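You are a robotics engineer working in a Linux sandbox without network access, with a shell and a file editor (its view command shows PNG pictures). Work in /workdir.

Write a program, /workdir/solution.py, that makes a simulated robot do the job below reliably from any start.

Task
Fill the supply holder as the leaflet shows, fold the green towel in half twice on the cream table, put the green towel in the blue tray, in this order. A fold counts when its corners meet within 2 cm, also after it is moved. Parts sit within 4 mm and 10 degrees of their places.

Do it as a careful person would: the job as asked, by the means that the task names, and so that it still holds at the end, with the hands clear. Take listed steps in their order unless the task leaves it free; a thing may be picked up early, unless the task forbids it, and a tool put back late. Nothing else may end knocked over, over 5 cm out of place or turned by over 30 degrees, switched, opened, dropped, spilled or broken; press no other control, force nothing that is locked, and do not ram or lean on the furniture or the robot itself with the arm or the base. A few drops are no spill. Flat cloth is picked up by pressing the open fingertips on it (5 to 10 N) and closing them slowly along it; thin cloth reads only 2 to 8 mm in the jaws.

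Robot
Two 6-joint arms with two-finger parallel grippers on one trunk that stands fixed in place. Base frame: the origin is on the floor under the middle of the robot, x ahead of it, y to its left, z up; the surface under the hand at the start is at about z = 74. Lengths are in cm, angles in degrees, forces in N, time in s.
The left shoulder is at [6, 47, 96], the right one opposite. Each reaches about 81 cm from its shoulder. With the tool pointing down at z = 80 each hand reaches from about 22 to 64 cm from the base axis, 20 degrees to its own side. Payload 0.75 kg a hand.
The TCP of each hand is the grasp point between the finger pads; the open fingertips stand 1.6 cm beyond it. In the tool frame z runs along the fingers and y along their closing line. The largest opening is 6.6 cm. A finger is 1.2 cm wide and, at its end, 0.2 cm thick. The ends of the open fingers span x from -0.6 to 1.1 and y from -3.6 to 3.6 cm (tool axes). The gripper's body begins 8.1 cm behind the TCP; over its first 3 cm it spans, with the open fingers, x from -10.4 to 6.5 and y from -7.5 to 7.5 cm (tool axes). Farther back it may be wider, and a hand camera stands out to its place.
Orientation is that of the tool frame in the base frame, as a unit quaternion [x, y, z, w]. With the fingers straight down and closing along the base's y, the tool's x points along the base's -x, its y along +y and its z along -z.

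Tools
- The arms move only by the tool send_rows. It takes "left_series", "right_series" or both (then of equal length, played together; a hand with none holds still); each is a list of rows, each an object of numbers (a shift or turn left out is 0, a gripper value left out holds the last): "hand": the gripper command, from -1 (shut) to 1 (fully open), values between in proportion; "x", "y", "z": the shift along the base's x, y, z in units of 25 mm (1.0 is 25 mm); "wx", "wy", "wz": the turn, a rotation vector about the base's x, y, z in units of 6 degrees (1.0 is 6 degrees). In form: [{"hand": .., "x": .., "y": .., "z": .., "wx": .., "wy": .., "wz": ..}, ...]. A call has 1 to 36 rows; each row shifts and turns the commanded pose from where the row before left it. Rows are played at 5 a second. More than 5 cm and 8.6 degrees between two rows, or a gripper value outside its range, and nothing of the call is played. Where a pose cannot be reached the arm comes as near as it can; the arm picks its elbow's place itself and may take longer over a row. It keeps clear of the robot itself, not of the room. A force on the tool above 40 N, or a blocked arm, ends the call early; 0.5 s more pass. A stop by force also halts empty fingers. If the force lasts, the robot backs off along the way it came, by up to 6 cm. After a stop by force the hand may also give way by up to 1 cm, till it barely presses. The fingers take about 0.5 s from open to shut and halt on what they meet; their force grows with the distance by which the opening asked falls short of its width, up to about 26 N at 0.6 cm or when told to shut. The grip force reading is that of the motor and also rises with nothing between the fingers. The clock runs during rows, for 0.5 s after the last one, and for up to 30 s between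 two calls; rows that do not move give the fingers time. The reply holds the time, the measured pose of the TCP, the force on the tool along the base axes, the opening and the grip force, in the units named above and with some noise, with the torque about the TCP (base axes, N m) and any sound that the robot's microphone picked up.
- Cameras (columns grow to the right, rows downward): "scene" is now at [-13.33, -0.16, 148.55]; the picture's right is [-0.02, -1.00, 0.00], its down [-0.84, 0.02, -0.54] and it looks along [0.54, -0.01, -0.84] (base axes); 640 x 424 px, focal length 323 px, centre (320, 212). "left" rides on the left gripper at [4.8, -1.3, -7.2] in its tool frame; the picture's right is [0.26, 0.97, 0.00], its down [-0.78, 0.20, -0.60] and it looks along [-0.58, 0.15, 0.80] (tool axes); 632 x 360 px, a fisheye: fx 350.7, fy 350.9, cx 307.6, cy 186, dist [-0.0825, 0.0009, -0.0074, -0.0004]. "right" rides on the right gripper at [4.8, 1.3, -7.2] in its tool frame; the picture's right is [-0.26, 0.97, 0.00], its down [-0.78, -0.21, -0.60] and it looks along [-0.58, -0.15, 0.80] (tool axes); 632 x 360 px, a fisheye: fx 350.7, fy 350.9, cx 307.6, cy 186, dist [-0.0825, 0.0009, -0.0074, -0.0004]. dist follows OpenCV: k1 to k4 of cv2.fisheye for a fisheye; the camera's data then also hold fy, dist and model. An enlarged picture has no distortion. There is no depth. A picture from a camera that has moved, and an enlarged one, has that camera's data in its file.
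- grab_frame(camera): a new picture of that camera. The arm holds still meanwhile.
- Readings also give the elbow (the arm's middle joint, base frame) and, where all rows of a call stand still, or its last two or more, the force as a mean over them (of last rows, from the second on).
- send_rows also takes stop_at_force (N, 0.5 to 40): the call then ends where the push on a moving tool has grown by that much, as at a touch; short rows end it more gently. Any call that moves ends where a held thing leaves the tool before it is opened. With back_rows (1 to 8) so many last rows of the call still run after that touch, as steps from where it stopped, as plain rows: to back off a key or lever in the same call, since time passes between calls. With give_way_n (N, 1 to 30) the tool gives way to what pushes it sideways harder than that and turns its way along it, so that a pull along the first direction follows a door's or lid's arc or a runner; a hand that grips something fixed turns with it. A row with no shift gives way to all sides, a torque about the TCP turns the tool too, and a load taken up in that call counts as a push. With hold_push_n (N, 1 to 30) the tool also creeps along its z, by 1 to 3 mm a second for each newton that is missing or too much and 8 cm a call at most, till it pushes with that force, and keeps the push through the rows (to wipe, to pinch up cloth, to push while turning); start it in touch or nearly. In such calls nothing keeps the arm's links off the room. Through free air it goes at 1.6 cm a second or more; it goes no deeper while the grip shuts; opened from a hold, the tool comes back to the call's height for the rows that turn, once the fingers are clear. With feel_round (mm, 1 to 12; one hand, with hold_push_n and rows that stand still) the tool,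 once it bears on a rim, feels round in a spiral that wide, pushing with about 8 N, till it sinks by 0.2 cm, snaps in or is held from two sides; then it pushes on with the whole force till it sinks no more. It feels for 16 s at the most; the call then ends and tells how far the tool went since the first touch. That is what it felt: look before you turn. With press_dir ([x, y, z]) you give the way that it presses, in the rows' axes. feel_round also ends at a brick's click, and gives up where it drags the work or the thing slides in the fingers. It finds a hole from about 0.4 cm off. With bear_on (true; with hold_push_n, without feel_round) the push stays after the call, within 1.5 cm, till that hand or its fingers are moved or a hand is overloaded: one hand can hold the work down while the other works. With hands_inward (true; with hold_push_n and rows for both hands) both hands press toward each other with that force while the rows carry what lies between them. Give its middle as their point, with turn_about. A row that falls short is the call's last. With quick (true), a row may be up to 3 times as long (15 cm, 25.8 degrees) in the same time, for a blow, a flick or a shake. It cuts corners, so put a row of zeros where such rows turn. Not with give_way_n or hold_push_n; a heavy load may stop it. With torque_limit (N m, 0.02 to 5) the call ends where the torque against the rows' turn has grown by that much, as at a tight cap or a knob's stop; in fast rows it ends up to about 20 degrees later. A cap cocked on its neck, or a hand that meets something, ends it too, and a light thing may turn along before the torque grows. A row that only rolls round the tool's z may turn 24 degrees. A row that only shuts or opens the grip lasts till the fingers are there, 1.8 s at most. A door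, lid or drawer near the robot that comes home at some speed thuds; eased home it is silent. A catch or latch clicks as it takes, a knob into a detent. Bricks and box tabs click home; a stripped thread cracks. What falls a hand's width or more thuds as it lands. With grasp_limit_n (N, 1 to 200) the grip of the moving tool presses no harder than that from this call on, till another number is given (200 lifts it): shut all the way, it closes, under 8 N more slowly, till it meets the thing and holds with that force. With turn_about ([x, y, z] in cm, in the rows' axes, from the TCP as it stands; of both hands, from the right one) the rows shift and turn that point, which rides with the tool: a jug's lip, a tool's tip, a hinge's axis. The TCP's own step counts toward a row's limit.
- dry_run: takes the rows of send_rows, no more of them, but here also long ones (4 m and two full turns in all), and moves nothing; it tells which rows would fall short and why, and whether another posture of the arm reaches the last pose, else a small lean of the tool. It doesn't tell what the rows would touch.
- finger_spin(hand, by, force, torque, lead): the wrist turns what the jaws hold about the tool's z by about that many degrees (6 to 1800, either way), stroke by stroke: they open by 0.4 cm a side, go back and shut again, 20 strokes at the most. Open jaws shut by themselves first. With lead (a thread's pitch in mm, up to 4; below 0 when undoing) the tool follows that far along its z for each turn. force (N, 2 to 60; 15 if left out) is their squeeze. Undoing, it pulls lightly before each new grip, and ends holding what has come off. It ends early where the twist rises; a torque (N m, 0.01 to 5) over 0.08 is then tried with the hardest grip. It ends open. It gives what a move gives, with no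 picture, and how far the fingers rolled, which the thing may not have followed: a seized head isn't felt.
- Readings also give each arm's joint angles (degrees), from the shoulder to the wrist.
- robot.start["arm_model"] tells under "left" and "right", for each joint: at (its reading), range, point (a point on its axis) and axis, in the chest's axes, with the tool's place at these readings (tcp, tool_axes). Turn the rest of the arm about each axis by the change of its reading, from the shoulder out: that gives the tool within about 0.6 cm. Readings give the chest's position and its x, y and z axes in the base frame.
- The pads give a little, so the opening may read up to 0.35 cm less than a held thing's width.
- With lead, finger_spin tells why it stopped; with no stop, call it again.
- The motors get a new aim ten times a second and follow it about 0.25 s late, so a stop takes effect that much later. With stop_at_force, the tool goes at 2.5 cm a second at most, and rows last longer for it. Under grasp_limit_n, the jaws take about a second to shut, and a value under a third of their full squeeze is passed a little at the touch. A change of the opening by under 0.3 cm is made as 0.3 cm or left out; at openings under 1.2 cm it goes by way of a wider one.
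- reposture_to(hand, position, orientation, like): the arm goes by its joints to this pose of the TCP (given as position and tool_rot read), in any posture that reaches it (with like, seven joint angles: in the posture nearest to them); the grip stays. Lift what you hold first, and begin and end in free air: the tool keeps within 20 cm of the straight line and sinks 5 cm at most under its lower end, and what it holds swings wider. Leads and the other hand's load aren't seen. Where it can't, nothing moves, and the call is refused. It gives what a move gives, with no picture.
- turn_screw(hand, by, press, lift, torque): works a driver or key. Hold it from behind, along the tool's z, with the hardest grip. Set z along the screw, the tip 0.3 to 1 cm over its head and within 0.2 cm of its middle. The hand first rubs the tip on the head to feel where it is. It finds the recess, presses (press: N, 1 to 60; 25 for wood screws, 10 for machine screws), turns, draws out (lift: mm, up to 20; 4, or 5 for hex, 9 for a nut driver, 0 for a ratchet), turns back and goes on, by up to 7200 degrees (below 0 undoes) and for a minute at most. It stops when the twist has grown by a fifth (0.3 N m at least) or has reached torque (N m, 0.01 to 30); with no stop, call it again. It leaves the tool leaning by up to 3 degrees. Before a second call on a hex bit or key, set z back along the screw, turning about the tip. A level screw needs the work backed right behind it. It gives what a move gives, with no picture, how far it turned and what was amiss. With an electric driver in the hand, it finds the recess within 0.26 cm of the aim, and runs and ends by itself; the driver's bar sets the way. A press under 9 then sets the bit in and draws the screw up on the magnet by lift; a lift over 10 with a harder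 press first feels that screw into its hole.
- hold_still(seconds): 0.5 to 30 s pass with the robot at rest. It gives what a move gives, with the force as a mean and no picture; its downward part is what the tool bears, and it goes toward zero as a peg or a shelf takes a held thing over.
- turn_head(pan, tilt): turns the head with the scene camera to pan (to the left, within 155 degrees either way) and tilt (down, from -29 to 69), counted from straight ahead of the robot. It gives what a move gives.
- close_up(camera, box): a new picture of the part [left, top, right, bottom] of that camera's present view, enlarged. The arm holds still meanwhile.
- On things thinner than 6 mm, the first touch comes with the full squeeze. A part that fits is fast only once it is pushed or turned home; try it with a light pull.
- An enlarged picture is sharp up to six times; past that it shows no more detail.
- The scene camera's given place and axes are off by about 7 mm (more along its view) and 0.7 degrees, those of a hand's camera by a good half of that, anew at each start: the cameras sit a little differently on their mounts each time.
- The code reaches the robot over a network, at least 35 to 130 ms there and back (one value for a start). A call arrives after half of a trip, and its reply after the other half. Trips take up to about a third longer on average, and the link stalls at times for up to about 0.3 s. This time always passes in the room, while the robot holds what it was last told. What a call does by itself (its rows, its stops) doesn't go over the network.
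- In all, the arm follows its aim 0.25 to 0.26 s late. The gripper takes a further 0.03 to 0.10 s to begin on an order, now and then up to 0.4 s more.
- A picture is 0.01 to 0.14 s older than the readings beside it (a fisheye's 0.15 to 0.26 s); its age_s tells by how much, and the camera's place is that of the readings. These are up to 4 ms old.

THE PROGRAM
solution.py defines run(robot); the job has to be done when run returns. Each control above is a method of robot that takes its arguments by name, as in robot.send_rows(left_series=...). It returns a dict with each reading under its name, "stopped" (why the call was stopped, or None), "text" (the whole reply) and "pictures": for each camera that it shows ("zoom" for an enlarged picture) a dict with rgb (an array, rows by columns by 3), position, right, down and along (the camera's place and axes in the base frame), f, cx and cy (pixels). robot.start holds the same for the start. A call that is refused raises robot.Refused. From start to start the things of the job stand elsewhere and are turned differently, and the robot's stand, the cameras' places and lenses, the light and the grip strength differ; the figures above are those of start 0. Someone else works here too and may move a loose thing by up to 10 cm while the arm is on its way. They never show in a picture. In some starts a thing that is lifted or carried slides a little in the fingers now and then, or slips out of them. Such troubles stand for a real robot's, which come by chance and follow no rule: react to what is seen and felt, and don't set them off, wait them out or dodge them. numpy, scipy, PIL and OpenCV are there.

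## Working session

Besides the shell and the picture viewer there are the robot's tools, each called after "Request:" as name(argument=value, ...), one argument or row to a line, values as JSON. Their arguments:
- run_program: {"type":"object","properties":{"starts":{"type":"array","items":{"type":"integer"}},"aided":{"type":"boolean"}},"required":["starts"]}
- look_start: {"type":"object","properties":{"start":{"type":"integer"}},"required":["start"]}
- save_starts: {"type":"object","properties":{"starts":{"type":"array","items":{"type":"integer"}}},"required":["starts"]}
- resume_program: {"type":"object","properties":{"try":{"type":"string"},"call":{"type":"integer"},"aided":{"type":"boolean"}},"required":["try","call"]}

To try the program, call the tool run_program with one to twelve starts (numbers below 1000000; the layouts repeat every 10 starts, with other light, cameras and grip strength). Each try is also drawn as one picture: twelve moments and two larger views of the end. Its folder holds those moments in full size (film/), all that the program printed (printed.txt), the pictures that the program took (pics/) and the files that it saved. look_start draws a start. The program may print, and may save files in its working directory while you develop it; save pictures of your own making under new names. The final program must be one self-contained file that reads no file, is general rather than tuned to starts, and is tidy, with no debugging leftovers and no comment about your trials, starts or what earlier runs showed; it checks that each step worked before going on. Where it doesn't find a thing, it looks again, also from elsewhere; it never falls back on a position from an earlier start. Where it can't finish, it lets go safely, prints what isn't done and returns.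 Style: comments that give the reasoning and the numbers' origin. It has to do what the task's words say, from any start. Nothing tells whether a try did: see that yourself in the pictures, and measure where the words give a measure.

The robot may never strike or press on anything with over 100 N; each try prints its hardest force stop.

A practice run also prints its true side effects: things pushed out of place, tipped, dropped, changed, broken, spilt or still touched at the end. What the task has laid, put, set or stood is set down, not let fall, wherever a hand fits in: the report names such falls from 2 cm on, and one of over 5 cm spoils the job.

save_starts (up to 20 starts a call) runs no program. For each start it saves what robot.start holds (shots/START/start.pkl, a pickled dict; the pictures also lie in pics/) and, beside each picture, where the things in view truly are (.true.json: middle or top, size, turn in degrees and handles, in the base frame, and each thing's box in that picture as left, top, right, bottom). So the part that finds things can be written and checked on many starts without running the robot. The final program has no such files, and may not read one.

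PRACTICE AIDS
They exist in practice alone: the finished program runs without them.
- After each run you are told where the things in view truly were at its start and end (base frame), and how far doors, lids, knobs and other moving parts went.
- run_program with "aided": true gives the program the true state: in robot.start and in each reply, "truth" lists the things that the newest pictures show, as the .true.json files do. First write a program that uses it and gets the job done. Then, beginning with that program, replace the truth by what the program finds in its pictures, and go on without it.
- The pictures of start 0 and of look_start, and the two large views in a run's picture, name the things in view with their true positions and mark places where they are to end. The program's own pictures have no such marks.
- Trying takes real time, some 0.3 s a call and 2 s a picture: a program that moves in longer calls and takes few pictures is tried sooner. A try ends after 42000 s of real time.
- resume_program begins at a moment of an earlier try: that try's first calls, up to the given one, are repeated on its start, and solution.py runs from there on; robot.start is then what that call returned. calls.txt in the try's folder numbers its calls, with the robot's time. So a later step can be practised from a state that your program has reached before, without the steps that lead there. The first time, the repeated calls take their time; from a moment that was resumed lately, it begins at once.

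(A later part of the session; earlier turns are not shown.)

```bash
cd /workdir && cat src/50_fill* src/90_main.py
```

```text
# ---------------------------------------------------------------- filling the holder

PAD = np.array([0.12, 0.0, 0.7])   # the middle of the finger pads, tool axes
SLACK = 1.3                        # how much wider than a fallen part the fingers open
GRIP = 20                          # N: holds the parts against the push into their seats and spares the bottle
TOP = TableTop(TABLE * UP)
AROUND = block([-26, -16, 0], [16, 24, 6])   # from the holder: the corner of the table that is kept for the supplies
LEANS = np.arange(-35, 51, 5)      # of a hand just over the table: beyond these, its cameras would touch it


class Filler:
    """Puts the parts into the holder with the left hand."""

    def __init__(self, rig, holder, leaflet, seats, table_edge):
        self.rig, self.arm, self.holder, self.leaflet, self.seats = rig, rig.left, holder, leaflet, seats
        self.table_edge = table_edge
        self.parts = {}      # by name, as last seen or left
        self.astray = set()  # names of those that stand neither freely on the table nor in their seats
        self.refuted = {}    # by name, where the hand's camera did not find the part standing
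        self.spots = []      # places known to be on the table
        self.seatings = []   # a name for each time that the hand's camera saw a part go home

    def seat(self, part):
        """Where the part's foot belongs."""
        return self.holder.world([*self.seats[part.name][:2], Holder.FLOOR])

    @staticmethod
    def rim(part):
        """How high over the seat the part's foot meets its peg or its pocket's rim."""
        return (Holder.PEG_TOP if part.is_spool else Holder.RAIL_TOP) - Holder.FLOOR

    def is_home(self, part):
        return part.name not in self.astray and norm(self.parts.get(part.name, part).pos - self.seat(part)) < 0.1

    def note(self, part, astray=False):
        self.parts[part.name] = part
        self.astray = self.astray | {part.name} if astray else self.astray - {part.name}

    def others(self, part):
        return [p for name, p in self.parts.items() if name != part.name]

    def places(self, view, z):
        """A grid at height z over as much of the table near the holder as the picture shows."""
        grid = area(self.holder.pos, 40, z)
        return grid[view.inside(view.project(grid)) & (grid[:, 0] > self.table_edge) & (self.leaflet.distance(grid) > 1)
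                    & (grid[:, 1] < self.holder.pos[1] + AROUND[-1, 1] - 1.5)]

    def seek(self, view, part, mask=None):
        """The part in any attitude and anywhere in the picture, or None."""
        middles = self.places(view, TABLE + 2.3)
        for other in self.others(part):
            middles = middles[other.distance(middles) > 0.5]
        return locate_fallen(view, part, middles, self.others(part), mask)

    def survey(self):
        """See where the parts are, with the hands parked."""
        loose = [part for part in PARTS if not self.is_home(part)]
        self.parts = {part.name: self.parts[part.name] for part in PARTS if part not in loose}
        if self.parts:
            self.check_seats()
        if loose:
            self.find_loose(loose)

    def find_loose(self, loose):
        """A toppled part can pass for a standing one, so each is also sought in any attitude."""
        wide = self.rig.zoom(self.holder.pos + AROUND)
        feet = self.places(wide, TABLE)
        feet = feet[self.holder.distance(feet) > 1]
        standing = {part.name: locate(wide, part, feet) for part in loose}
        self.parts.update({name: part for name, part in standing.items() if part})
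        for part in loose:
            stood, lying = standing[part.name], self.seek(wide, part)
            log(part.name,stood and stood.pos,lying and round(lying.tilt)) #DEV
            toppled = stood and lying and lying.tilt > 15 and norm(lying.middle - stood.middle) < 4
            if stood and not toppled and norm(stood.pos - self.refuted.get(part.name, 0)) > 1:
                self.note(stood)
            elif lying or stood:
                self.note(lying or stood, astray=True)

    def check_seats(self):
        """Note the seated parts that do not show in their seats; on the rim, they seem a centimetre or more off.
        For a part that has been seated anew, the hand's close view counts for more than this far one."""
        view = self.rig.zoom(self.holder.world(block([-2, -12, 0], [14, 12, 8])))
        for part in self.parts.values():
            found = locate(view, part, area(part.pos, 3.5, part.pos[2]), self.others(part) + [self.holder])
            log('CHECK',part.name,found and found.pos-part.pos,tfoot(self.rig,part)) #DEV
            if (not found or norm(found.pos - part.pos) > 0.6) and self.seatings.count(part.name) < 2:
                self.astray.add(part.name)

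    def calibrate(self):
        """Learn the left arm's error: roughly from the towel's checks, then from the holder itself."""
        self.survey()
        self.spots = [(a.pos + b.pos) / 2 for a, b in itertools.combinations_with_replacement(self.parts.values(), 2)]
        first_sighting(self.arm, look_for(self.rig, find_towel, "the towel"))
        self.arm.go((self.holder.world([0, 0, 12]), tool(0, 10)))
        if not sight_thing(self.arm, self.arm.look(), self.holder, 1.4, list(self.parts.values())):
            raise Setback("the left hand's camera does not recognise the holder")

    @staticmethod
    def grip_height(part):
        """Of the pads over the part's foot: the fingertips have to stay above the rail when it is in a pocket."""
        return 1.9 if part.is_spool else 2.7

    @staticmethod
    def span(held):
        """How wide a part is between the fingers: across its body, or from end to end."""
        return 2 * held.radius if abs(held.axes[1, 2]) < 0.7 else held.height

    @staticmethod
    def opening(part):
        return min(2 * part.radius + 2.0, 6.5)

    def grasp_pose(self, part, foot, axes):
        return foot + UP * self.grip_height(part) - axes @ PAD, axes

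    @staticmethod
    def clearance(pose, points, obstacles):
        return min(thing.distance(pose[0] + points @ pose[1].T).min() for thing in obstacles)

    def plan(self, part):
        """The tool axes for picking the part up and for setting it down that leave the hand most room.

        Both have the same lean, so that the part stays upright; a lean also gives reach.
        """
        obstacles, found = self.others(part) + [self.holder, self.leaflet], []
        front = heading(self.holder.axes[:, 0])
        for lean in (10, 15, 20, 25, 0):
            choices = []
            for foot, opening, yaws in ((part.pos, self.opening(part), range(-100, 101, 10)),
                                        (self.seat(part), 2 * part.radius + 0.9, range(-40, 41, 10))):
                poses = {yaw: self.grasp_pose(part, foot, tool(front + yaw, lean)) for yaw in yaws}
                choices.append([(min(self.clearance(pose, hand_points(opening), obstacles), 1.0) - 0.004 * abs(yaw),
                                 pose[1]) for yaw, pose in poses.items() if self.arm.reaches(pose[0] + UP * 5, pose[1])])
            found += [(min(a, b) + 0.3 * (a + b) - 0.01 * abs(lean - 10), pick, place)
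                      for (a, pick), (b, place) in itertools.product(*choices)]
        if not found:
            raise Setback(f"the {part.name} is out of reach")
        return max(found, key=lambda plan: plan[0])[1:]

    def travel(self, pos, axes, held=None, opening=None):
        """Up, across and down, no higher than is needed to clear the things on the way by 1.5 cm."""
        now, now_axes = self.arm.pose()
        points, obstacles = hand_points(opening or self.arm.width), list(self.parts.values())
        if held:
            points = np.vstack([points, held.rims(), held.pos])
            obstacles = self.others(held)
        turn, shares = rotvec(axes @ now_axes.T), np.linspace(0, 1, int(norm(pos - now)) + 4)
        way = np.vstack([at(now + t * (pos - now), 0) + points @ (rot(t * turn) @ now_axes).T for t in shares])
        height = min(now[2], pos[2])
        while min(thing.distance(way + UP * height).min() for thing in obstacles + [self.holder, TOP]) < 1.5:
            height += 0.5
        stopped = self.arm.go((at(now, max(height, now[2])), now_axes), (at(pos, max(height, pos[2])), axes),
                              (pos, axes), speed=17, opening=opening)
        log(' travel',round(height-TABLE,1),self.arm.pose()[0]-pos,stopped) #DEV
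        self.check_grip(held)
        if norm(self.arm.pose()[0] - pos) > 2:   # the high corner of the way was just out of reach
            self.arm.go((pos, axes), speed=10)

    def check_grip(self, held):
        if held and abs(self.arm.width - self.span(held)) > 0.8:
            raise Setback(f"the {held.name} is not in the fingers")

    def sight_held(self, view, held):
        """The held part in tool axes, from a hand picture. If it doesn't fit where it was, it may have slid
        down in the fingers or swung about them."""
        part = held.posed(view.tcp + view.tool @ held.pos, view.tool @ held.axes)
        mask, pivot, fits = finger_mask(self.arm, view, 5), view.tcp + view.tool @ PAD, []
        for swing, sunk in itertools.product((0, -12, 12), (0, 0.6, 1.2)):
            guess = part.moved(np.r_[swing * view.tool[:, 1], -sunk * UP], pivot)
            change, share = align(view, guess, [3, 3, 0, 0.3, 0.3, 0.3], (20, 14, 9, 6, 4, 3, 2), pivot,
                                  others=[self.holder], mask=mask)
            log(' held',swing,sunk,change,round(share,2)) #DEV
            fits.append((share - 0.1 * bool(fits), guess.moved(change, pivot)))
            if share > 0.55:
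                break
        return max(fits, key=lambda fit: fit[0])[1].in_hand(view.tcp, view.tool)

    def in_room(self, held):
        tcp, axes = self.arm.pose()
        return held.posed(tcp + axes @ held.pos, axes @ held.axes)

    def hover(self, part):
        """Get the open hand over the part, following it if it has been moved. Returns it as seen from there
        and the tool axes for picking it up and for setting it down."""
        for _ in range(3):
            pick, place = self.plan(part)
            above = at(self.grasp_pose(part, part.pos, pick)[0], TABLE + part.height + 3.5)
            self.travel(above, pick, opening=self.opening(part))
            view = in_shade(self.arm.look())
            mask = finger_mask(self.arm, view)
            seen = locate(view, part, area(part.pos, 11, TABLE), self.others(part) + [self.holder], mask, lift=0.4)
            log(' seen',seen and seen.pos-part.pos) #DEV
            keep(view,[seen or part],[],mask) #DEV
            if seen is None:
                self.refuted[part.name] = part.pos
                break
            if norm(seen.pos - part.pos) < 1.5:
                return seen, pick, place
            part = self.parts[part.name] = seen.levelled()
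        raise Setback(f"the {part.name} is no longer where it was")

    def pick(self, part):
        """Grip the part; returns it in tool axes, and the tool axes for setting it down."""
        arm = self.arm
        seen, pick, place = self.hover(part)
        pos, _ = self.grasp_pose(part, seen.pos, pick)
        arm.go((at(pos, arm.pose()[0][2] - 1), pick), (pos + UP, pick), speed=10)
        arm.go((pos, pick), speed=5)
        miss = pos - arm.pose()[0]
        log(' at',miss) #DEV
        if norm(miss[:2]) > 0.2:
            arm.nudge(PAD, miss)
        tcp, axes = arm.pose()
        arm.grip(0, rows=5, grasp_limit_n=GRIP)
        log(' grip',arm.width,arm.pose()[0]-pos) #DEV
        held = seen.posed(axes.T @ (seen.pos - tcp) * [1, 0, 1], axes.T)
        self.check_grip(held)
        return held, place

    def sight(self, held):
        """Learn from one hand picture how the part sits in the fingers and where the hand is over the holder."""
        view = self.arm.look()
        held = self.sight_held(view, held)
        sight_thing(self.arm, view, self.holder, 0.6, self.others(held) + [self.in_room(held)])
        log(' foot',self.in_room(held).pos-self.seat(held),'true',tfoot(self.rig,held)) #DEV
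        return held

    def lower(self, held):
        """Steer the part down into its seat in small steps, till it bears on something.

        The seats leave 0.17 cm of room a side. The arm is soft, so the push is gentle as long as the command
        is no more than 0.6 cm ahead of the part; on the rim, it then drops in as soon as it is steered right.
        """
        seat, rim, ahead, stalls = self.seat(held), self.rim(held), 0.0, 0
        for _ in range(22):
            miss = self.in_room(held).pos - seat
            over, off = miss[2] - rim, norm(miss[:2])
            if over > 0.7:
                down = over - 0.4
            elif over > -0.3:
                down = 0.3 if off < 0.12 + 0.3 * max(over, 0) or over < 0.1 else 0.0
            else:
                down = np.clip(miss[2] + 0.2, 0.3, 0.6)
            down = min(down, max(0.6 - ahead, 0) if over < 0.15 else 9)
            stalls += ahead > 0.45
            log('   step',miss,round(down,2),round(ahead,2),self.arm.reading('force')) #DEV
            if miss[2] < 0.1 or stalls > (0 if miss[2] < 0.4 else 4):
                return
            self.arm.nudge(held.pos, -miss * (0.8 if off > 0.06 else 0), down)
            self.check_grip(held)
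            sunk = miss[2] - (self.in_room(held).pos - seat)[2]
            ahead = max(ahead + down - sunk, 0) if over - sunk < 0.15 else 0.0

    def insert(self, held, axes):
        """Carry the part to its seat and lower it in. Returns it as it then sits in the fingers, and if it is home."""
        arm, seat, rim = self.arm, self.seat(held), self.rim(held)
        self.travel(seat + UP * (rim + 1.7) - axes @ held.pos, axes, held)
        held = self.sight(held)
        for _ in range(5):
            part = self.in_room(held)
            # Too far off, tilted by over 4 degrees, or stuck: lift it clear and set it upright over the seat.
            if norm((part.pos - seat)[:2]) > 0.8 or part.axes[2, 2] < 0.997 or part.pos[2] < seat[2] + rim + 0.3:
                tcp, now = arm.pose()
                axes = rot(np.degrees(np.cross(part.axes[:, 2], UP))) @ now
                pos = seat + UP * (rim + 1.0) - axes @ held.pos
                arm.go((at(tcp, pos[2] + 0.8), now), (pos + 0.8 * UP, axes), (pos, axes), speed=6)
                held = self.sight(held)
            self.lower(held)
            held = self.sight(held)
            if self.in_room(held).pos[2] < seat[2] + 0.4:
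                return held, True
            log(' RETRY') #DEV
        return held, False

    def release(self, held):
        self.arm.grip(2 * held.radius + 0.9)
        tcp, axes = self.arm.pose()
        self.arm.go((tcp + UP * (held.height - self.grip_height(held) + 2.5), axes), speed=10)

    def search(self, part):
        """Look further for a part that the survey missed: over the towel, then from above with the hand's camera."""
        found = self.seek(self.rig.zoom(self.holder.pos + AROUND - 30 * LEFT), part)
        for offset in ([-12, -4, 0], [-12, 10, 0], [-22, 4, 0]):
            if not found:
                self.arm.go(self.arm.reachable(self.holder.pos + offset, 20, DOWN), speed=17, opening=FULL)
                view = self.arm.look()
                found = self.seek(view, part, finger_mask(self.arm, view))
        if not found:
            raise Setback(f"cannot find the {part.name}")
        self.note(found, astray=True)

    def room(self, held, pose):
        """How near the hand comes to other things on its last 3 cm to this pose. The tool's axes may be
        3 degrees off, so its far points need more room; its fingertips may come close to the table."""
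        points = hand_points(self.span(held) + SLACK)
        points = np.vstack([points, points - 3 * UP])
        placed = pose[0] + points @ pose[1].T
        gaps = [thing.distance(placed) for thing in self.others(held) + [self.holder, self.leaflet]]
        return (np.min(gaps + [TOP.distance(placed) + 0.5], axis=0) - 0.05 * norm(points)).min()

    @staticmethod
    def righting(held):
        """The lean of the hand that brings a held part nearest to upright, and how many degrees are then left."""
        ups = np.array([(tool(0, lean) @ held.axes)[2, 2] for lean in LEANS]).clip(-1, 1)
        left = np.degrees(np.arccos(np.abs(ups) if held.is_spool else ups))   # a spool's ends are alike
        best = np.argmin(left + 0.2 * np.abs(LEANS))
        return LEANS[best], left[best]

    def first_reachable(self, choices, part):
        """The best of these (merit, pose) that the arm gets to from above, its wrist staying over the table."""
        limit = self.arm.shoulder[1] + 11
        poses = [pose for _, pose in sorted(choices, key=lambda choice: -choice[0])
                 if (pose[0] - Arm.WRIST * pose[1][:, 2])[1] < limit]
        refused = []
        for pos, axes in poses:
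            alike = any(norm(pos - p) < 8 and norm(rotvec(axes @ a.T)) < 12 for p, a in refused)
            if len(refused) < 40 and not alike and self.arm.reaches(pos, axes) and self.arm.reaches(pos + 5 * UP, axes):
                if self.arm.can_go((pos + 5 * UP, axes), (pos, axes)):
                    return pos, axes
                refused.append((pos, axes))
        raise Setback(f"the {part.name} is out of reach")

    def grasp_fallen(self, part):
        """A pose for gripping a part in any attitude: with room for the hand, and so that a turn of the wrist
        can right it. If only its ends can be gripped, it is laid on a free spot and righted from there."""
        up, now, choices = part.axes[:, 2], self.arm.pose()[1], []
        for yaw, lean, back, shallow in itertools.product(range(-120, 121, 10), range(-40, 51, 10),
                                                          (0, 15, 30), (0, 0.8)):
            axes = rot([0, -back, 0]) @ tool(yaw, lean)
            along = axes[:, 1] @ up
            if not 0.1 < abs(along) < 0.99:
                closing = up * np.sign(along) if abs(along) > 0.5 else unit(axes[:, 1] - along * up)
                axes = rot(np.degrees(np.cross(axes[:, 1], closing))) @ axes
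                pos = part.middle - axes @ (PAD + shallow * UP)
                held = part.in_hand(pos, axes)
                room = self.room(held, (pos, axes)) if self.span(held) + SLACK < FULL else -9
                if room > -0.7:
                    merit = min(6 * room, room, 0.8) - self.righting(held)[1] / 50 - axes[2, 2] / 2 - shallow
                    choices.append((merit - norm(rotvec(axes @ now.T)) / 400, (pos, axes)))
        return self.first_reachable(choices, part)

    def free_spot(self, held):
        """The pose for setting a held part on the table, with room round it: as nearly upright as may be, or else
        laid with its top pointing away from the arm, from where it is best righted."""
        (lean, left), now, choices = self.righting(held), self.arm.pose()[1], []
        obstacles = self.others(held) + [self.holder, self.leaflet]
        for spot, yaw in itertools.product(self.spots, range(-120, 121, 20)):
            laid = rot([0, 0, yaw]) @ now
            away = (laid @ held.axes)[:, 2] @ unit(at(spot - self.arm.shoulder, 0))
            for axes, merit in ((tool(yaw, lean), 3 if left < 28 else 0),
                                (laid, 1.5 * (abs(away) if held.is_spool else away))):
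                pos = at(spot - axes @ held.middle, TABLE - (held.rims() @ axes[2]).min())
                room = min(self.room(held, (pos, axes)), self.clearance((pos, axes), held.rims(), obstacles) - 1.5)
                cramped = max(30 - norm(pos - Arm.WRIST * axes[:, 2] - self.arm.shoulder), 0)
                merit += min(6 * room, room, 1.5) - norm(rotvec(axes @ now.T)) / 300 - cramped / 10
                choices.append((merit, (pos, axes)))
        return self.first_reachable(choices, held)

    def inspect(self, part, pose, reach, attitudes):
        """The part as the hand's camera shows it from this pose, within reach cm of where it was; or None."""
        self.travel(*pose, opening=FULL)
        view = self.arm.look()
        mask = finger_mask(self.arm, view)
        seen = locate_fallen(view, part, part.middle + cube(reach, 9), self.others(part) + [self.holder], mask,
                             depth=0.6, least=0.12, attitudes=attitudes)
        log('  true',tpose(self.rig,part),'tool',rotvec(pose[1]@DOWN.T)); keep(view,[seen or part],[],mask); saveview2(view,self,part) #DEV
        return seen

    def stand_up(self, part):
        """Take up a stray part and set it on a free spot. From a tilt of 25 degrees it still tips onto its foot."""
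        arm, (pos, axes) = self.arm, self.grasp_fallen(part)
        opening = self.span(part.in_hand(pos, axes)) + SLACK
        # The arm's error changes with its posture, so a last look from where the grip begins corrects the place.
        attitudes = [part.axes, part.axes @ rot([180, 0, 0])] if part.is_spool else [part.axes]
        shift = (self.inspect(part, (pos - 6 * axes[:, 2], axes), 1.2, attitudes) or part).middle - part.middle
        pos, part = pos + shift, part.posed(part.pos + shift, part.axes)
        arm.go((pos - 6 * axes[:, 2], axes), (pos - 3.5 * axes[:, 2], axes), speed=8, opening=opening)
        for back in (1.2, 0):
            arm.go((pos - back * axes[:, 2], axes), speed=4)
        held = part.in_hand(*arm.pose())
        held.pos = held.pos - held.middle * LEFT   # the closing jaws centre it
        arm.grip(0, rows=5, grasp_limit_n=GRIP)
        log('  regrip',arm.width,self.span(held),arm.pose()[0]-pos,'tool',rotvec(axes@DOWN.T),self.righting(held)) #DEV
        self.check_grip(held)
        pos, axes = self.free_spot(held)
        self.travel(pos + 2 * UP, axes, held)
        arm.go((pos + 0.8 * UP, axes), speed=5)
        arm.send([{}] * 5, hold_push_n=3, press_dir=[0, 0, -1], bear_on=True)
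        log('  stood',arm.pose()[0]-pos,pos,rotvec(axes@DOWN.T)); keep(arm.look(),[self.in_room(held)]); log('  true',tpose(self.rig,part)) #DEV
        arm.grip(opening)
        tcp, axes = arm.pose()
        arm.go((tcp - 6 * axes[:, 2] + UP, axes), speed=8)

    def recover(self, part):
        """Get a stray part to stand freely on the table, unless both cameras agree that it is in its seat."""
        rough = self.parts[part.name]
        seen = self.inspect(rough, self.arm.reachable(rough.middle - 2.5 * AHEAD, 9.5, DOWN), 2.8, ATTITUDES)
        if not seen:
            raise Setback(f"the hand's camera does not recognise the {part.name}")
        self.refuted.pop(part.name, None)
        if seen.tilt < 8 and norm(seen.pos - self.seat(part)) < 0.6:   # from above, a tilt hardly shows
            self.note(part.posed(self.seat(part), np.eye(3)))
            self.rig.withdraw()
            self.survey()
            if self.is_home(part):
                return
        self.note(seen, astray=True)
        self.stand_up(seen)
        self.rig.withdraw()
        self.survey()
        if part.name in self.astray or part.name not in self.parts:
            raise Setback(f"the {part.name} does not stand upright yet")

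    def fetch(self, part):
        """Bring a part into its seat; if it won't go in, put it back for a fresh grip."""
        if part.name not in self.parts:
            self.search(part)
        if part.name in self.astray:
            self.recover(part)
        if self.is_home(part):
            return
        held, place = self.pick(self.parts[part.name])
        tcp, axes = self.arm.pose()
        held, home = self.insert(held, place)
        if not home:
            self.travel(tcp + 0.3 * UP, axes, held)
            self.release(held)
            raise Setback(f"the {part.name} does not go into its seat")
        self.release(held)
        self.seatings.append(part.name)
        self.note(part.posed(self.seat(part), np.eye(3)))

    def fill(self):
        """Seat the parts in the leaflet's order; then see again to any that the scene camera shows out of place."""
        for _ in range(3):
            for part in PARTS:
                log('==',part.name) #DEV
                persist(self.rig, self.fetch, part, tries=6, regroup=self.survey)
            self.rig.withdraw()
            self.survey()
            if not self.astray:
                return
        raise Trouble("the parts do not stay in their seats")

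# ---------------------------------------------------------------- the job

def survey(rig):
    """Clear the view, correct the scene camera, and find what stays put: holder, leaflet and table edge."""
    rig.park()
    rig.aim_head(*HEAD_VIEWS[0])
    overview = rig.zoom(OVERVIEW)
    holder, tray = look_for(rig, find_holder, "the holder", overview), look_for(rig, find_tray, "the tray", overview)
    holder = level_scene(rig, holder, tray, overview.pos)[0]
    overview = overview.moved(rig.scene_error, SCENE_PIVOT)
    seats, leaflet = look_for(rig, find_leaflet, "the leaflet", overview)
    table_edge = look_for(rig, find_table_edge, "the table's edge", overview)
    return Filler(rig, holder, leaflet, seats, table_edge), Folder(rig, table_edge, tray)


def run(robot):
    rig = Rig(robot)
    to_do = ["fill the holder", "fold the towel once", "fold it again", "put it in the tray"]
    try:
        filler, folder = survey(rig)
        persist(rig, filler.calibrate)
        if not SKIP_FILL: #DEV
            filler.fill()
        to_do.pop(0)
        persist(rig, folder.first_fold)
        to_do.pop(0)
        folder.smooth_crease()
        persist(rig, folder.second_fold)
        to_do.pop(0)
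        persist(rig, folder.transfer)
        folder.check_stowed()
        print("All done.")
    except (Trouble, robot.Refused) as trouble:
        log('TROUBLE',trouble) #DEV
        rig.withdraw()
        print(f"Stopped: {trouble}. Not done: {'; '.join(to_do)}.")
```

```bash
cd /workdir && cat src/40_survey* src/30_calib*
```

```text
# ---------------------------------------------------------------- finding the things

WORK_AREA = ([15, -65], [100, 65])                # the table top as far as the arms reach, and some more
OVERVIEW = [[22, 56, TABLE], [22, -50, TABLE], [90, 60, TABLE + 14], [90, -50, TABLE]]
HEAD_VIEWS = [(5, 50), (20, 46), (-10, 54)]       # pan and tilt; the first shows all of WORK_AREA
TOWEL_SIZE = np.array([28.0, 40.0])               # flat, along x and y (measured in the scene camera's pictures)


class Leaflet(Solid):
    """The leaflet as an obstacle: a sheet of 43 by 29 cm that leans back by at least 15 degrees."""

    def __init__(self, left, right):
        """From the lower corners of its last drawing; its foot ends 1.7 cm before and beside the right one."""
        along = unit(left - right)
        back = np.cross(along, UP)
        super().__init__(at(right - 1.7 * (along + back), TABLE), np.column_stack([back, along, UP]) @ rot([0, 15, 0]))

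    def gap(self, points):
        return box_gap(points, [0, 0, -5], [20, 43, 29])


def block(low, high):
    """The eight corners of a box."""
    return np.array(list(itertools.product(*zip(low, high))), float)


def rectangles(view, colour, z, size):
    """Patches of a colour that might be a level rectangle of this size (long, short), the likeliest first:
    the middle of each, and axes with x along its long side."""
    plan, found = Plan(*WORK_AREA, 0.3, z), []
    for contour in blobs(plan.draw(view, colour_map(view, colour)) > 0.4, close=2, least=0.4 * np.prod(size) / 0.09):
        middle, sides, angle = cv2.minAreaRect(contour)
        misfit = norm(np.log(np.sort(sides)[::-1] * plan.cell / size)) + 1 - cv2.contourArea(contour) / np.prod(sides)
        yaw = angle + (90 if sides[1] > sides[0] else 0)
        found.append((misfit, at(plan.place(middle), TABLE), rot([0, 0, (yaw + 90) % 180 - 90])))
    return [f[1:] for f in sorted(found, key=lambda f: f[0]) if f[0] < 1.0]


def fit_in_scene(view, thing):
    """The thing moved to where a scene picture shows it, and the share of its edges found there.

    Its known size tells its distance, so its height over the table shows the camera's own error.
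    """
    sight, fits = thing.pos - view.pos, []
    for height in (0, -2.5, 2.5):   # that error reaches 3 cm, which is more than one fit draws in
        guess = thing.posed(thing.pos + sight * height / sight[2], thing.axes)
        start = rough_shift(view, guess, 1.6)
        change, share = align(view, guess, [0.5, 0.5, 6, 2, 2, 1.5], (12, 8, 6, 4, 3, 2), start=start)
        fits.append((guess.moved(change, guess.pos), share))
    return max(fits, key=lambda fit: fit[1])


def find_holder(rig, overview):
    size = [Holder.WIDTH, Holder.DEPTH]
    for middle, _ in rectangles(overview, "wood", TABLE + 1, size)[:3]:
        view = rig.zoom(middle + block([-11, -15, 0], [11, 15, 4]))
        for middle, axes in rectangles(view, "wood", TABLE + 1, size)[:1]:
            ways = [axes @ rot([0, 0, turn]) for turn in (90, -90)]
            holder, share = max((fit_in_scene(view, Holder(middle - way[:, 0] * size[1] / 2, way)) for way in ways),
                                key=lambda fit: fit[1])
            if share > 0.5:
                return holder
    return None


def find_tray(rig, overview):
    for middle, _ in rectangles(overview, "blue", TABLE + 2, 2 * Tray.HALF + 1)[:2]:
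        view = rig.zoom(middle + block([-19, -16, 0], [19, 16, 4]))
        for middle, axes in rectangles(view, "blue", TABLE + 2, 2 * Tray.HALF + 1)[:1]:
            tray, share = fit_in_scene(view, Tray(middle, axes))
            if share > 0.4:
                return tray
    return None


def find_table_edge(rig, overview):
    """x of the table's near edge in front of the robot, or of as much of it as the robot's stand lets be seen."""
    plan = Plan([15, -22], [60, 22], 0.25, TABLE)
    top = cv2.morphologyEx((plan.draw(overview, colour_map(overview, "cream")) > 0.5).astype(np.uint8),
                           cv2.MORPH_OPEN, disc(1))
    return plan.low[0] + plan.cell * np.percentile(top.argmax(1)[top.any(1)], 30) if top.any() else None


def read_panel(view, contour):
    """If the patch is the leaflet's drawing of the filled holder from above: which part is at which seat,
    and the leaflet."""
    hull = cv2.convexHull(contour)
    corners = cv2.approxPolyDP(hull, 0.04 * cv2.arcLength(hull, True), True)[:, 0].astype(np.float32)
    if len(corners) != 4 or cv2.contourArea(corners) < 0.85 * cv2.contourArea(hull):
        return None
    corners = corners[[np.argmax(corners @ way) for way in ([-1, 1], [1, 1], [1, -1], [-1, -1])]]
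    half, depth = Holder.WIDTH / 2, Holder.DEPTH   # the drawing has the pockets at the bottom, the pegs at the top
    to_picture = cv2.getPerspectiveTransform(np.float32([[0, half], [0, -half], [depth, -half], [depth, half]]), corners)
    seats = Holder.PEGS + Holder.POCKETS
    match = np.zeros((len(PARTS), len(seats)))
    for (i, part), (j, seat) in itertools.product(enumerate(PARTS), enumerate(seats)):
        on_peg = j < len(Holder.PEGS)
        if on_peg == part.is_spool and (on_peg or part.radius < seat[2]):
            circle = ring([*seat[:2], 0], 0.3 if part.top_radius < 1 else 0.72 * part.radius)[:, :2]
            uv = cv2.perspectiveTransform(circle[None].astype(np.float32), to_picture)[0]
            shade = sample(colour_map(view, part.colour), uv)
            if part.colour == "orange":   # the bottle's white shoulder is larger than its cap, and not like wood
                uv = cv2.perspectiveTransform(ring([*seat[:2], 0], 1.15)[None, :, :2].astype(np.float32), to_picture)[0]
                shade = np.minimum(sample(colour_map(view, "white") + colour_map(view, "cream"), uv), 1)
            match[i, j] = shade.mean()
    chosen = linear_sum_assignment(-match)
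    if np.sort(match[chosen])[1] < 0.4 or match[chosen].min() == 0:   # five clear ones also settle the sixth
        return None
    return {PARTS[i].name: seats[j] for i, j in zip(*chosen)}, Leaflet(*view.on_plane(corners[:2], TABLE + 2.3))


def find_leaflet(rig, overview):
    """The seat of each part as the leaflet shows it, and the leaflet itself; None if it cannot be read."""
    def drawings(view, least):
        for contour in blobs(colour_map(view, "wood") > 0.3, close=1, least=least):
            shape = filled(cv2.convexHull(contour), view.rgb.shape)
            size = np.sqrt(shape.sum())
            around = cv2.dilate(shape, disc(0.15 * size + 1)) > cv2.dilate(shape, disc(0.05 * size))
            if colour_map(view, "white")[around].mean() > 0.4:
                yield contour

    found = list(drawings(overview, 60))
    if not found:
        return None
    found = [contour for contour in found if len(contour) > 0.5 * len(found[0])]   # not the bottle's label
    view = rig.zoom(overview.on_plane(np.vstack(found), TABLE), margin=18)
    pixels = view.rgb.reshape(-1, 3)
    view.maps["table"] = np.median(pixels[pixels.min(1) > np.median(pixels.min(1))], axis=0) * CREAM / PAPER
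    return next(filter(None, (read_panel(view, contour) for contour in drawings(view, 1000))), None)


class Towel:
    """The towel as a scene picture shows it from above: its green pattern, its outline, and the outline's
    corners (near left, near right, far right, far left)."""

    def __init__(self, view, rough):
        self.view, self.plan = view, Plan(rough.min(0) - 12, rough.max(0) + 12, 0.1, TABLE + 0.1)
        self.pattern = self.plan.draw(view, greenness(view.rgb))
        patches = blobs(self.pattern > 0.05, close=10, least=10 / self.plan.cell ** 2)
        if not patches:
            raise Setback("the towel is not where it should be")
        checks = filled(patches[0], self.plan.shape)
        # Its pale stripes reach up to 0.7 cm beyond the green checks, and are a tenth greener than the table.
        top = blur(self.plan.draw(view, view.rgb), 0.8) + 2
        tint = np.log(top[..., 1] / top[..., 0])
        bare = self.plan.draw(view, colour_map(view, "cream")) * (1 - cv2.dilate(checks, disc(9)))
        tint -= blur(tint * bare, 20) / (blur(bare, 20) + 1e-6)
        cloth = checks | (tint > 0.06) & (top.min(2) > 30) & cv2.dilate(checks, disc(7))
        self.outline = self.plan.place(blobs(cv2.morphologyEx(cloth, cv2.MORPH_OPEN, disc(1)), close=10)[0])
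        self.middle = (self.outline.min(0) + self.outline.max(0)) / 2
        angle = cv2.minAreaRect(self.outline[:, :2].astype(np.float32))[2]
        self.axes = rot([0, 0, (angle + 45) % 90 - 45])
        ways = np.array([[-1, 1, 0], [-1, -1, 0], [1, -1, 0], [1, 1, 0]]) @ self.axes.T
        self.corners = self.outline[np.argmax(self.outline @ ways.T, axis=0)]
        self.size = np.ptp(np.percentile(self.outline @ self.axes, [8, 92], axis=0), axis=0)[:2]

    def edge(self, point, way, half=1.2):
        """Where a path 2 * half wide through point, going that way, leaves the towel."""
        offsets = self.outline - at(point, self.plan.z)
        along = offsets[np.abs(offsets @ np.cross(UP, way)) < half] @ way
        if not len(along):
            raise Setback("the towel lies out of shape")
        return at(point, TABLE) + way * along.max()


def find_towel(rig, overview):
    plan = Plan(*WORK_AREA, 0.3, TABLE)
    for contour in blobs(plan.draw(overview, colour_map(overview, "green")) > 0.4, close=4, least=60 / 0.09)[:1]:
        rough = plan.place(contour)
        return Towel(rig.zoom(block(rough.min(0) - [3, 3, 0], rough.max(0) + [3, 3, 2])), rough)
    return None


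def look_for(rig, finder, what, overview=None):
    """Run a finder on a picture of the table; failing that, clear the view and try with the head turned."""
    found = finder(rig, overview or rig.zoom(OVERVIEW))
    for head in HEAD_VIEWS if found is None else ():
        rig.park()
        rig.aim_head(*head)
        found = finder(rig, rig.zoom(OVERVIEW))
        if found is not None:
            if head != HEAD_VIEWS[0]:
                rig.aim_head(*HEAD_VIEWS[0])
            break
    if found is None:
        raise Trouble(f"cannot find {what}")
    return found


def level_scene(rig, holder, tray, eye):
    """Correct the scene camera, along its view and about the forward axis, so that both things stand on the table."""
    places = np.array([holder.world([Holder.DEPTH / 2, 0, 0]), tray.pos])
    along = unit(SCENE_PIVOT - eye)
    slopes = np.c_[np.radians(places[:, 1] - SCENE_PIVOT[1]), [along[2]] * 2]
    roll, shift = np.linalg.solve(slopes.T @ slopes + np.diag([0.1, 0.02]), slopes.T @ (TABLE - places[:, 2]))
    rig.scene_error = np.r_[roll, 0, 0, shift * along]
    return [thing.moved(rig.scene_error, SCENE_PIVOT).levelled() for thing in (holder, tray)]


def locate(view, part, feet, others=(), mask=None, lift=0.0):
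    """The part standing at the best of these places, or None. lift is how far its height may be off."""
    part = part.posed(part.pos, np.eye(3))
    foot, score = best_foot(view, part, feet, mask)
    if score < 0.55:
        return None
    part = part.posed(foot, np.eye(3))
    pixels = view.focal[0] / norm(foot - view.pos)   # per cm
    reaches = [max(k * pixels, 2) for k in (0.4, 0.25, 0.15, 0.08, 0.05)]
    change, share = align(view, part, [0, 0, 0, 0.5, 0.5, lift], reaches, others=others, mask=mask)
    return part.moved(change, foot) if share > 0.35 else None


# How a fallen part may come to rest: on either end, on its side, or leaning on something.
ATTITUDES = [np.eye(3), rot([180, 0, 0])] + [rot([0, 0, yaw]) @ rot([0, tilt, 0]) for tilt, step in
                                             ((30, 45), (60, 30), (90, 15), (120, 30)) for yaw in range(0, 360, step)]


def locate_fallen(view, part, middles, others=(), mask=None, depth=0.2, least=0.25, attitudes=ATTITUDES):
    """The part in one of these attitudes or near it, with its middle at the best of these places, or None.

    depth is how far its height may be off. A true fit's merit is about 0.6, that of the room's clutter under
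    0.2; least is the merit that is asked for.
    """
    view, pixels = in_shade(view), view.focal[0] / norm(middles.mean(0) - view.pos)   # per cm
    shade = colour_map(view, part.colour) * (1 if mask is None else 1 - mask)
    spots = sample(cv2.dilate(blur(shade, pixels) - blur(shade, 3 * pixels), disc(1.7 * pixels)), view.project(middles))
    middles = middles[spots >= 0.3 * spots.max()]   # near a patch of its colour that is about its size
    guesses, fits = [], []
    for axes in attitudes:
        turned = part.posed(-part.waist * axes[:, 2], axes)
        rims = middles[:, None] + np.vstack([turned.rims(), turned.pos])
        gaps = [rims[..., 2].min(1) - TABLE] + [other.distance(rims).min(1) for other in others]
        possible = (gaps[0] > -0.8) & (np.min(gaps, axis=0) < 0.9)   # neither sunk in the table nor afloat
        if part.is_spool:   # its ends are alike, so the one in view counts as its top
            possible &= (view.pos - middles) @ axes[:, 2] > 0
        if possible.any():
            feet = turned.pos + middles[possible]
            feet = feet[np.argsort(outline_scores(view, turned, feet, mask))[-3:], None] + cube(0.3, 3)
            scores = outline_scores(view, turned, feet.reshape(-1, 3), mask)
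            guesses.append((scores.max(), part.posed(feet.reshape(-1, 3)[scores.argmax()], axes)))
    reaches = [max(k * pixels, 2) for k in (0.4, 0.25, 0.15, 0.1, 0.05, 0.05)]
    for _, guess in sorted(guesses, key=lambda guess: -guess[0])[:15]:
        change, share = align(view, guess, [10, 10, 10, 0.5, 0.5, depth], reaches, guess.middle,
                              others=others, mask=mask)
        fit = guess.moved(change, guess.middle)
        # Standing and lying are likelier than leaning.
        odds = np.interp(fit.tilt, [5, 20, 70, 85, 95, 110, 165, 175], [1.25, 0.75, 0.75, 1, 1, 0.75, 0.75, 1])
        fits.append((odds * share * outline_scores(view, fit, fit.pos[None], mask)[0], fit))
    merit, fit = max(fits, key=lambda fit: fit[0], default=(0, None))
    log('  fallen',part.name,len(middles),[round(g,2) for g in sorted(g[0] for g in guesses)[::-1][:3]],[(round(f[0],2),f[1].axes[:,2].round(1).tolist()) for f in sorted(fits,key=lambda f:-f[0])[:3]],fit and fit.middle) #DEV
    return fit if merit > least else None


def cube(half, count):
    """A list of offsets on a cubic grid, count along each side."""
    return np.array(list(itertools.product(np.linspace(-half, half, count), repeat=3)))


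def area(middle, half, z, cell=0.5):
    """A list of places on a level grid round middle."""
    return Plan(middle[:2] - half, middle[:2] + half + cell, cell, z).points.reshape(-1, 3)

# ---------------------------------------------------------------- where the hands truly are

def greenness(rgb):
    """How far green exceeds both other colours: about 0.16 on the towel's checks, 0 on table and tray."""
    c = blur(rgb, 0.7)
    return np.clip((c[..., 1] - np.maximum(c[..., 0], c[..., 2])) / (c.sum(2) + 30), 0, 1)


def finger_mask(arm, view, margin=9):
    """The pixels of a hand picture that the fingers or the lens's dark corners may hide."""
    mask = np.zeros(view.rgb.shape[:2], np.uint8)
    for rings in finger_rings(arm.width):
        uv = view.project(view.tcp + rings @ view.tool.T)
        for near, far in zip(uv, uv[1:]):
            cv2.fillConvexPoly(mask, cv2.convexHull(np.vstack([near, far]).astype(np.int32)), 1)
    pixels = np.dstack(np.meshgrid(np.arange(view.size[0]), np.arange(view.size[1])))
    return cv2.dilate(mask | (norm(pixels - view.centre) > 312), disc(margin))


def find_mount(arm, views):
    """The hand camera's true less given place, from where the open fingertips show; None if they don't.

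    The views have different backgrounds, so only the black fingers are dark in all of them.
    """
    view = views[-1]
    tips = view.tcp + np.array([[0.6, s * (arm.width / 2 + 0.06), TIP] for s in (-1, 1)]) @ view.tool.T
    value, seen = np.max([blur(v.rgb, 1.0).max(2) for v in views], axis=0), []
    for tip, side in zip(tips, (-1, 1)):
        expected = view.project(tip)
        u, v = view.project(tip + view.tool @ [0.0, side * 0.9, -2.6]).astype(int)  # well inside that finger
        dark = (value < 1.4 * np.percentile(value[v - 15:v + 16, u - 15:u + 16], 40) + 20).astype(np.uint8)
        labels = cv2.connectedComponents(dark & cv2.dilate(cv2.morphologyEx(dark, cv2.MORPH_OPEN, disc(4)), disc(4)))[1]
        finger = np.bincount(labels[v - 15:v + 16, u - 15:u + 16].ravel(), minlength=2)[1:].argmax() + 1
        pixels = np.argwhere(labels == finger)[:, ::-1]
        pixels = pixels[norm(pixels - expected) < 55]
        if len(pixels) < 100:
            return None
        outward = unit(view.project(tip + view.tool @ [0.1, -side * 0.04, 0]) - expected)
        seen.append(pixels[np.argsort(pixels @ outward)[-3:]].mean(0))
    fit = least_squares(lambda d: (view.project(tips - view.tool @ d) - seen).ravel(), np.zeros(3))
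    return fit.x if np.abs(fit.fun).max() < 3 and norm(fit.x) < 1.8 else None


def match_towel(view, mask, plan, pattern, span):
    """Move a hand camera till its picture of the flat towel matches pattern (greenness on plan).

    All turns up to span degrees are tried, since the checks repeat. Returns (correlation, change).
    """
    uv = np.dstack(np.meshgrid(np.arange(6, view.size[0] - 6, 4), np.arange(4, view.size[1] - 4, 4))).reshape(-1, 2)
    uv = uv[(mask[uv[:, 1], uv[:, 0]] == 0) & (view.rays(uv)[:, 2] < -0.55)]
    rays, green, tcp = view.rays(uv), greenness(view.rgb), view.tcp

    def standard(values):
        return (values - values.mean(-1, keepdims=True)) / (values.std(-1, keepdims=True) + 1e-6)

    def hits(change, every):
        turn = rot(change[:3])
        origin, d = tcp + turn @ (view.pos - tcp) + change[3:], rays[::every] @ turn.T
        return plan.index(origin + d * (plan.z - origin[2]) / d[:, 2:])

    def refine(change, reference, seen, every):
        def misfit(x):
            return standard(sample(reference, hits(x, every))) - seen

        def slopes(x):  # wide differences: the look-up resolves 1/32 pixel only
            return np.column_stack([(misfit(x + e) - misfit(x - e)) / (2 * e.max())
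                                    for e in np.diag([0.1] * 3 + [0.03] * 3)])
        fit = least_squares(misfit, change, slopes, loss="soft_l1", f_scale=0.5, max_nfev=25, x_scale=[3] * 3 + [1] * 3)
        return 1 - np.mean(fit.fun ** 2) / 2, fit.x

    coarse, seen = blur(pattern, 0.35 / plan.cell), standard(sample(blur(green, 4), uv[::5]))
    shifts = np.array(list(itertools.product(np.arange(-2, 2.1), repeat=2)))
    candidates = []
    for turn in itertools.product(np.arange(-span, span + 0.1, 2), repeat=3):
        scores = standard(sample(coarse, hits(np.r_[turn, 0, 0, 0], 5) + shifts[:, None] / plan.cell)) @ seen
        candidates.append((scores.max(), np.r_[turn, shifts[scores.argmax()], 0]))
    candidates.sort(key=lambda c: -c[0])
    _, best = max((refine(c, coarse, seen, 5) for _, c in candidates[:8]), key=lambda c: c[0])
    return refine(best, blur(pattern, 0.1 / plan.cell), standard(sample(blur(green, 1), uv)), 1)


def sight_towel(arm, towel):
    """Learn the arm's error here from a hand picture of the flat towel. False if the towel doesn't match."""
    view = arm.look()
    check_unmoved(arm.rig, towel.view, towel.outline, "green", "towel")
    score, change = match_towel(view, finger_mask(arm, view), towel.plan, towel.pattern, 3 if arm.sightings else 9)
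    if score > 0.8:
        arm.correct(change)
    log('sight',arm.side,round(score,2),change) #DEV
    return score > 0.8


def first_sighting(arm, towel):
    """Find the hand camera's mount and then the arm's error, over the middle of the flat towel."""
    views = []
    for ahead, aside in ((-7, 2), (-10, 5), (-10, 12), (-5, 8), (-12, 0)):
        arm.go(arm.reachable(towel.middle + [ahead, arm.sign * aside, 0], 14, DOWN), speed=17, opening=FULL)
        if arm.mount is None:
            views.append(arm.look())
            arm.mount = find_mount(arm, views) if len(views) > 1 else None
            log('mount',arm.side,len(views),arm.mount) #DEV
        if arm.mount is not None and sight_towel(arm, towel):
            return
    if not sight_towel(arm, towel):
        raise Setback(f"the {arm.side} hand's camera does not recognise the towel")


def sight_thing(arm, view, thing, span, others=()):
    """Learn the arm's error here, up to about span cm, from a fixed thing's edges in a hand picture."""
    mask = finger_mask(arm, view)
    start = rough_shift(view, thing, span, others, mask)
    spread = np.array([1.5, 1.5, 1.5, 0.5, 0.5, 0.4]) * span
    change, share = align(view, thing, spread, (12, 8, 5, 3, 2, 2), view.tcp, start, others, mask)
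    log(' thing',type(thing).__name__,change,round(share,2),len(seen_edges(view,thing,others,mask)[0])) #DEV
    keep(view,[thing.moved(change,view.tcp)]+list(others[-1:]),others[:-1],mask) #DEV
    if share > 0.4:
        arm.correct(-change)
    return share > 0.4


def check_unmoved(rig, before, points, colour, name):
    """Someone else may have moved the thing round these points since the scene picture before was taken.
    Its colour then shows where there was none; a hand that is now in the way only hides some of it."""
    plan = Plan(points.min(0) - 2.5, points.max(0) + 2.5, 0.2, TABLE)
    now = rig.zoom(block(plan.points[0, 0], plan.points[-1, -1]))
    was = cv2.dilate(plan.draw(before, colour_map(before, colour)), disc(2)) > 0.1
    new = (plan.draw(now, colour_map(now, colour)) > 0.7) & ~was & before.inside(before.project(plan.points))
    log('  new',name,round(new.sum()*plan.cell**2,1)) #DEV
    if new.sum() * plan.cell ** 2 > 8:
        raise Setback(f"the {name} has been moved")
```

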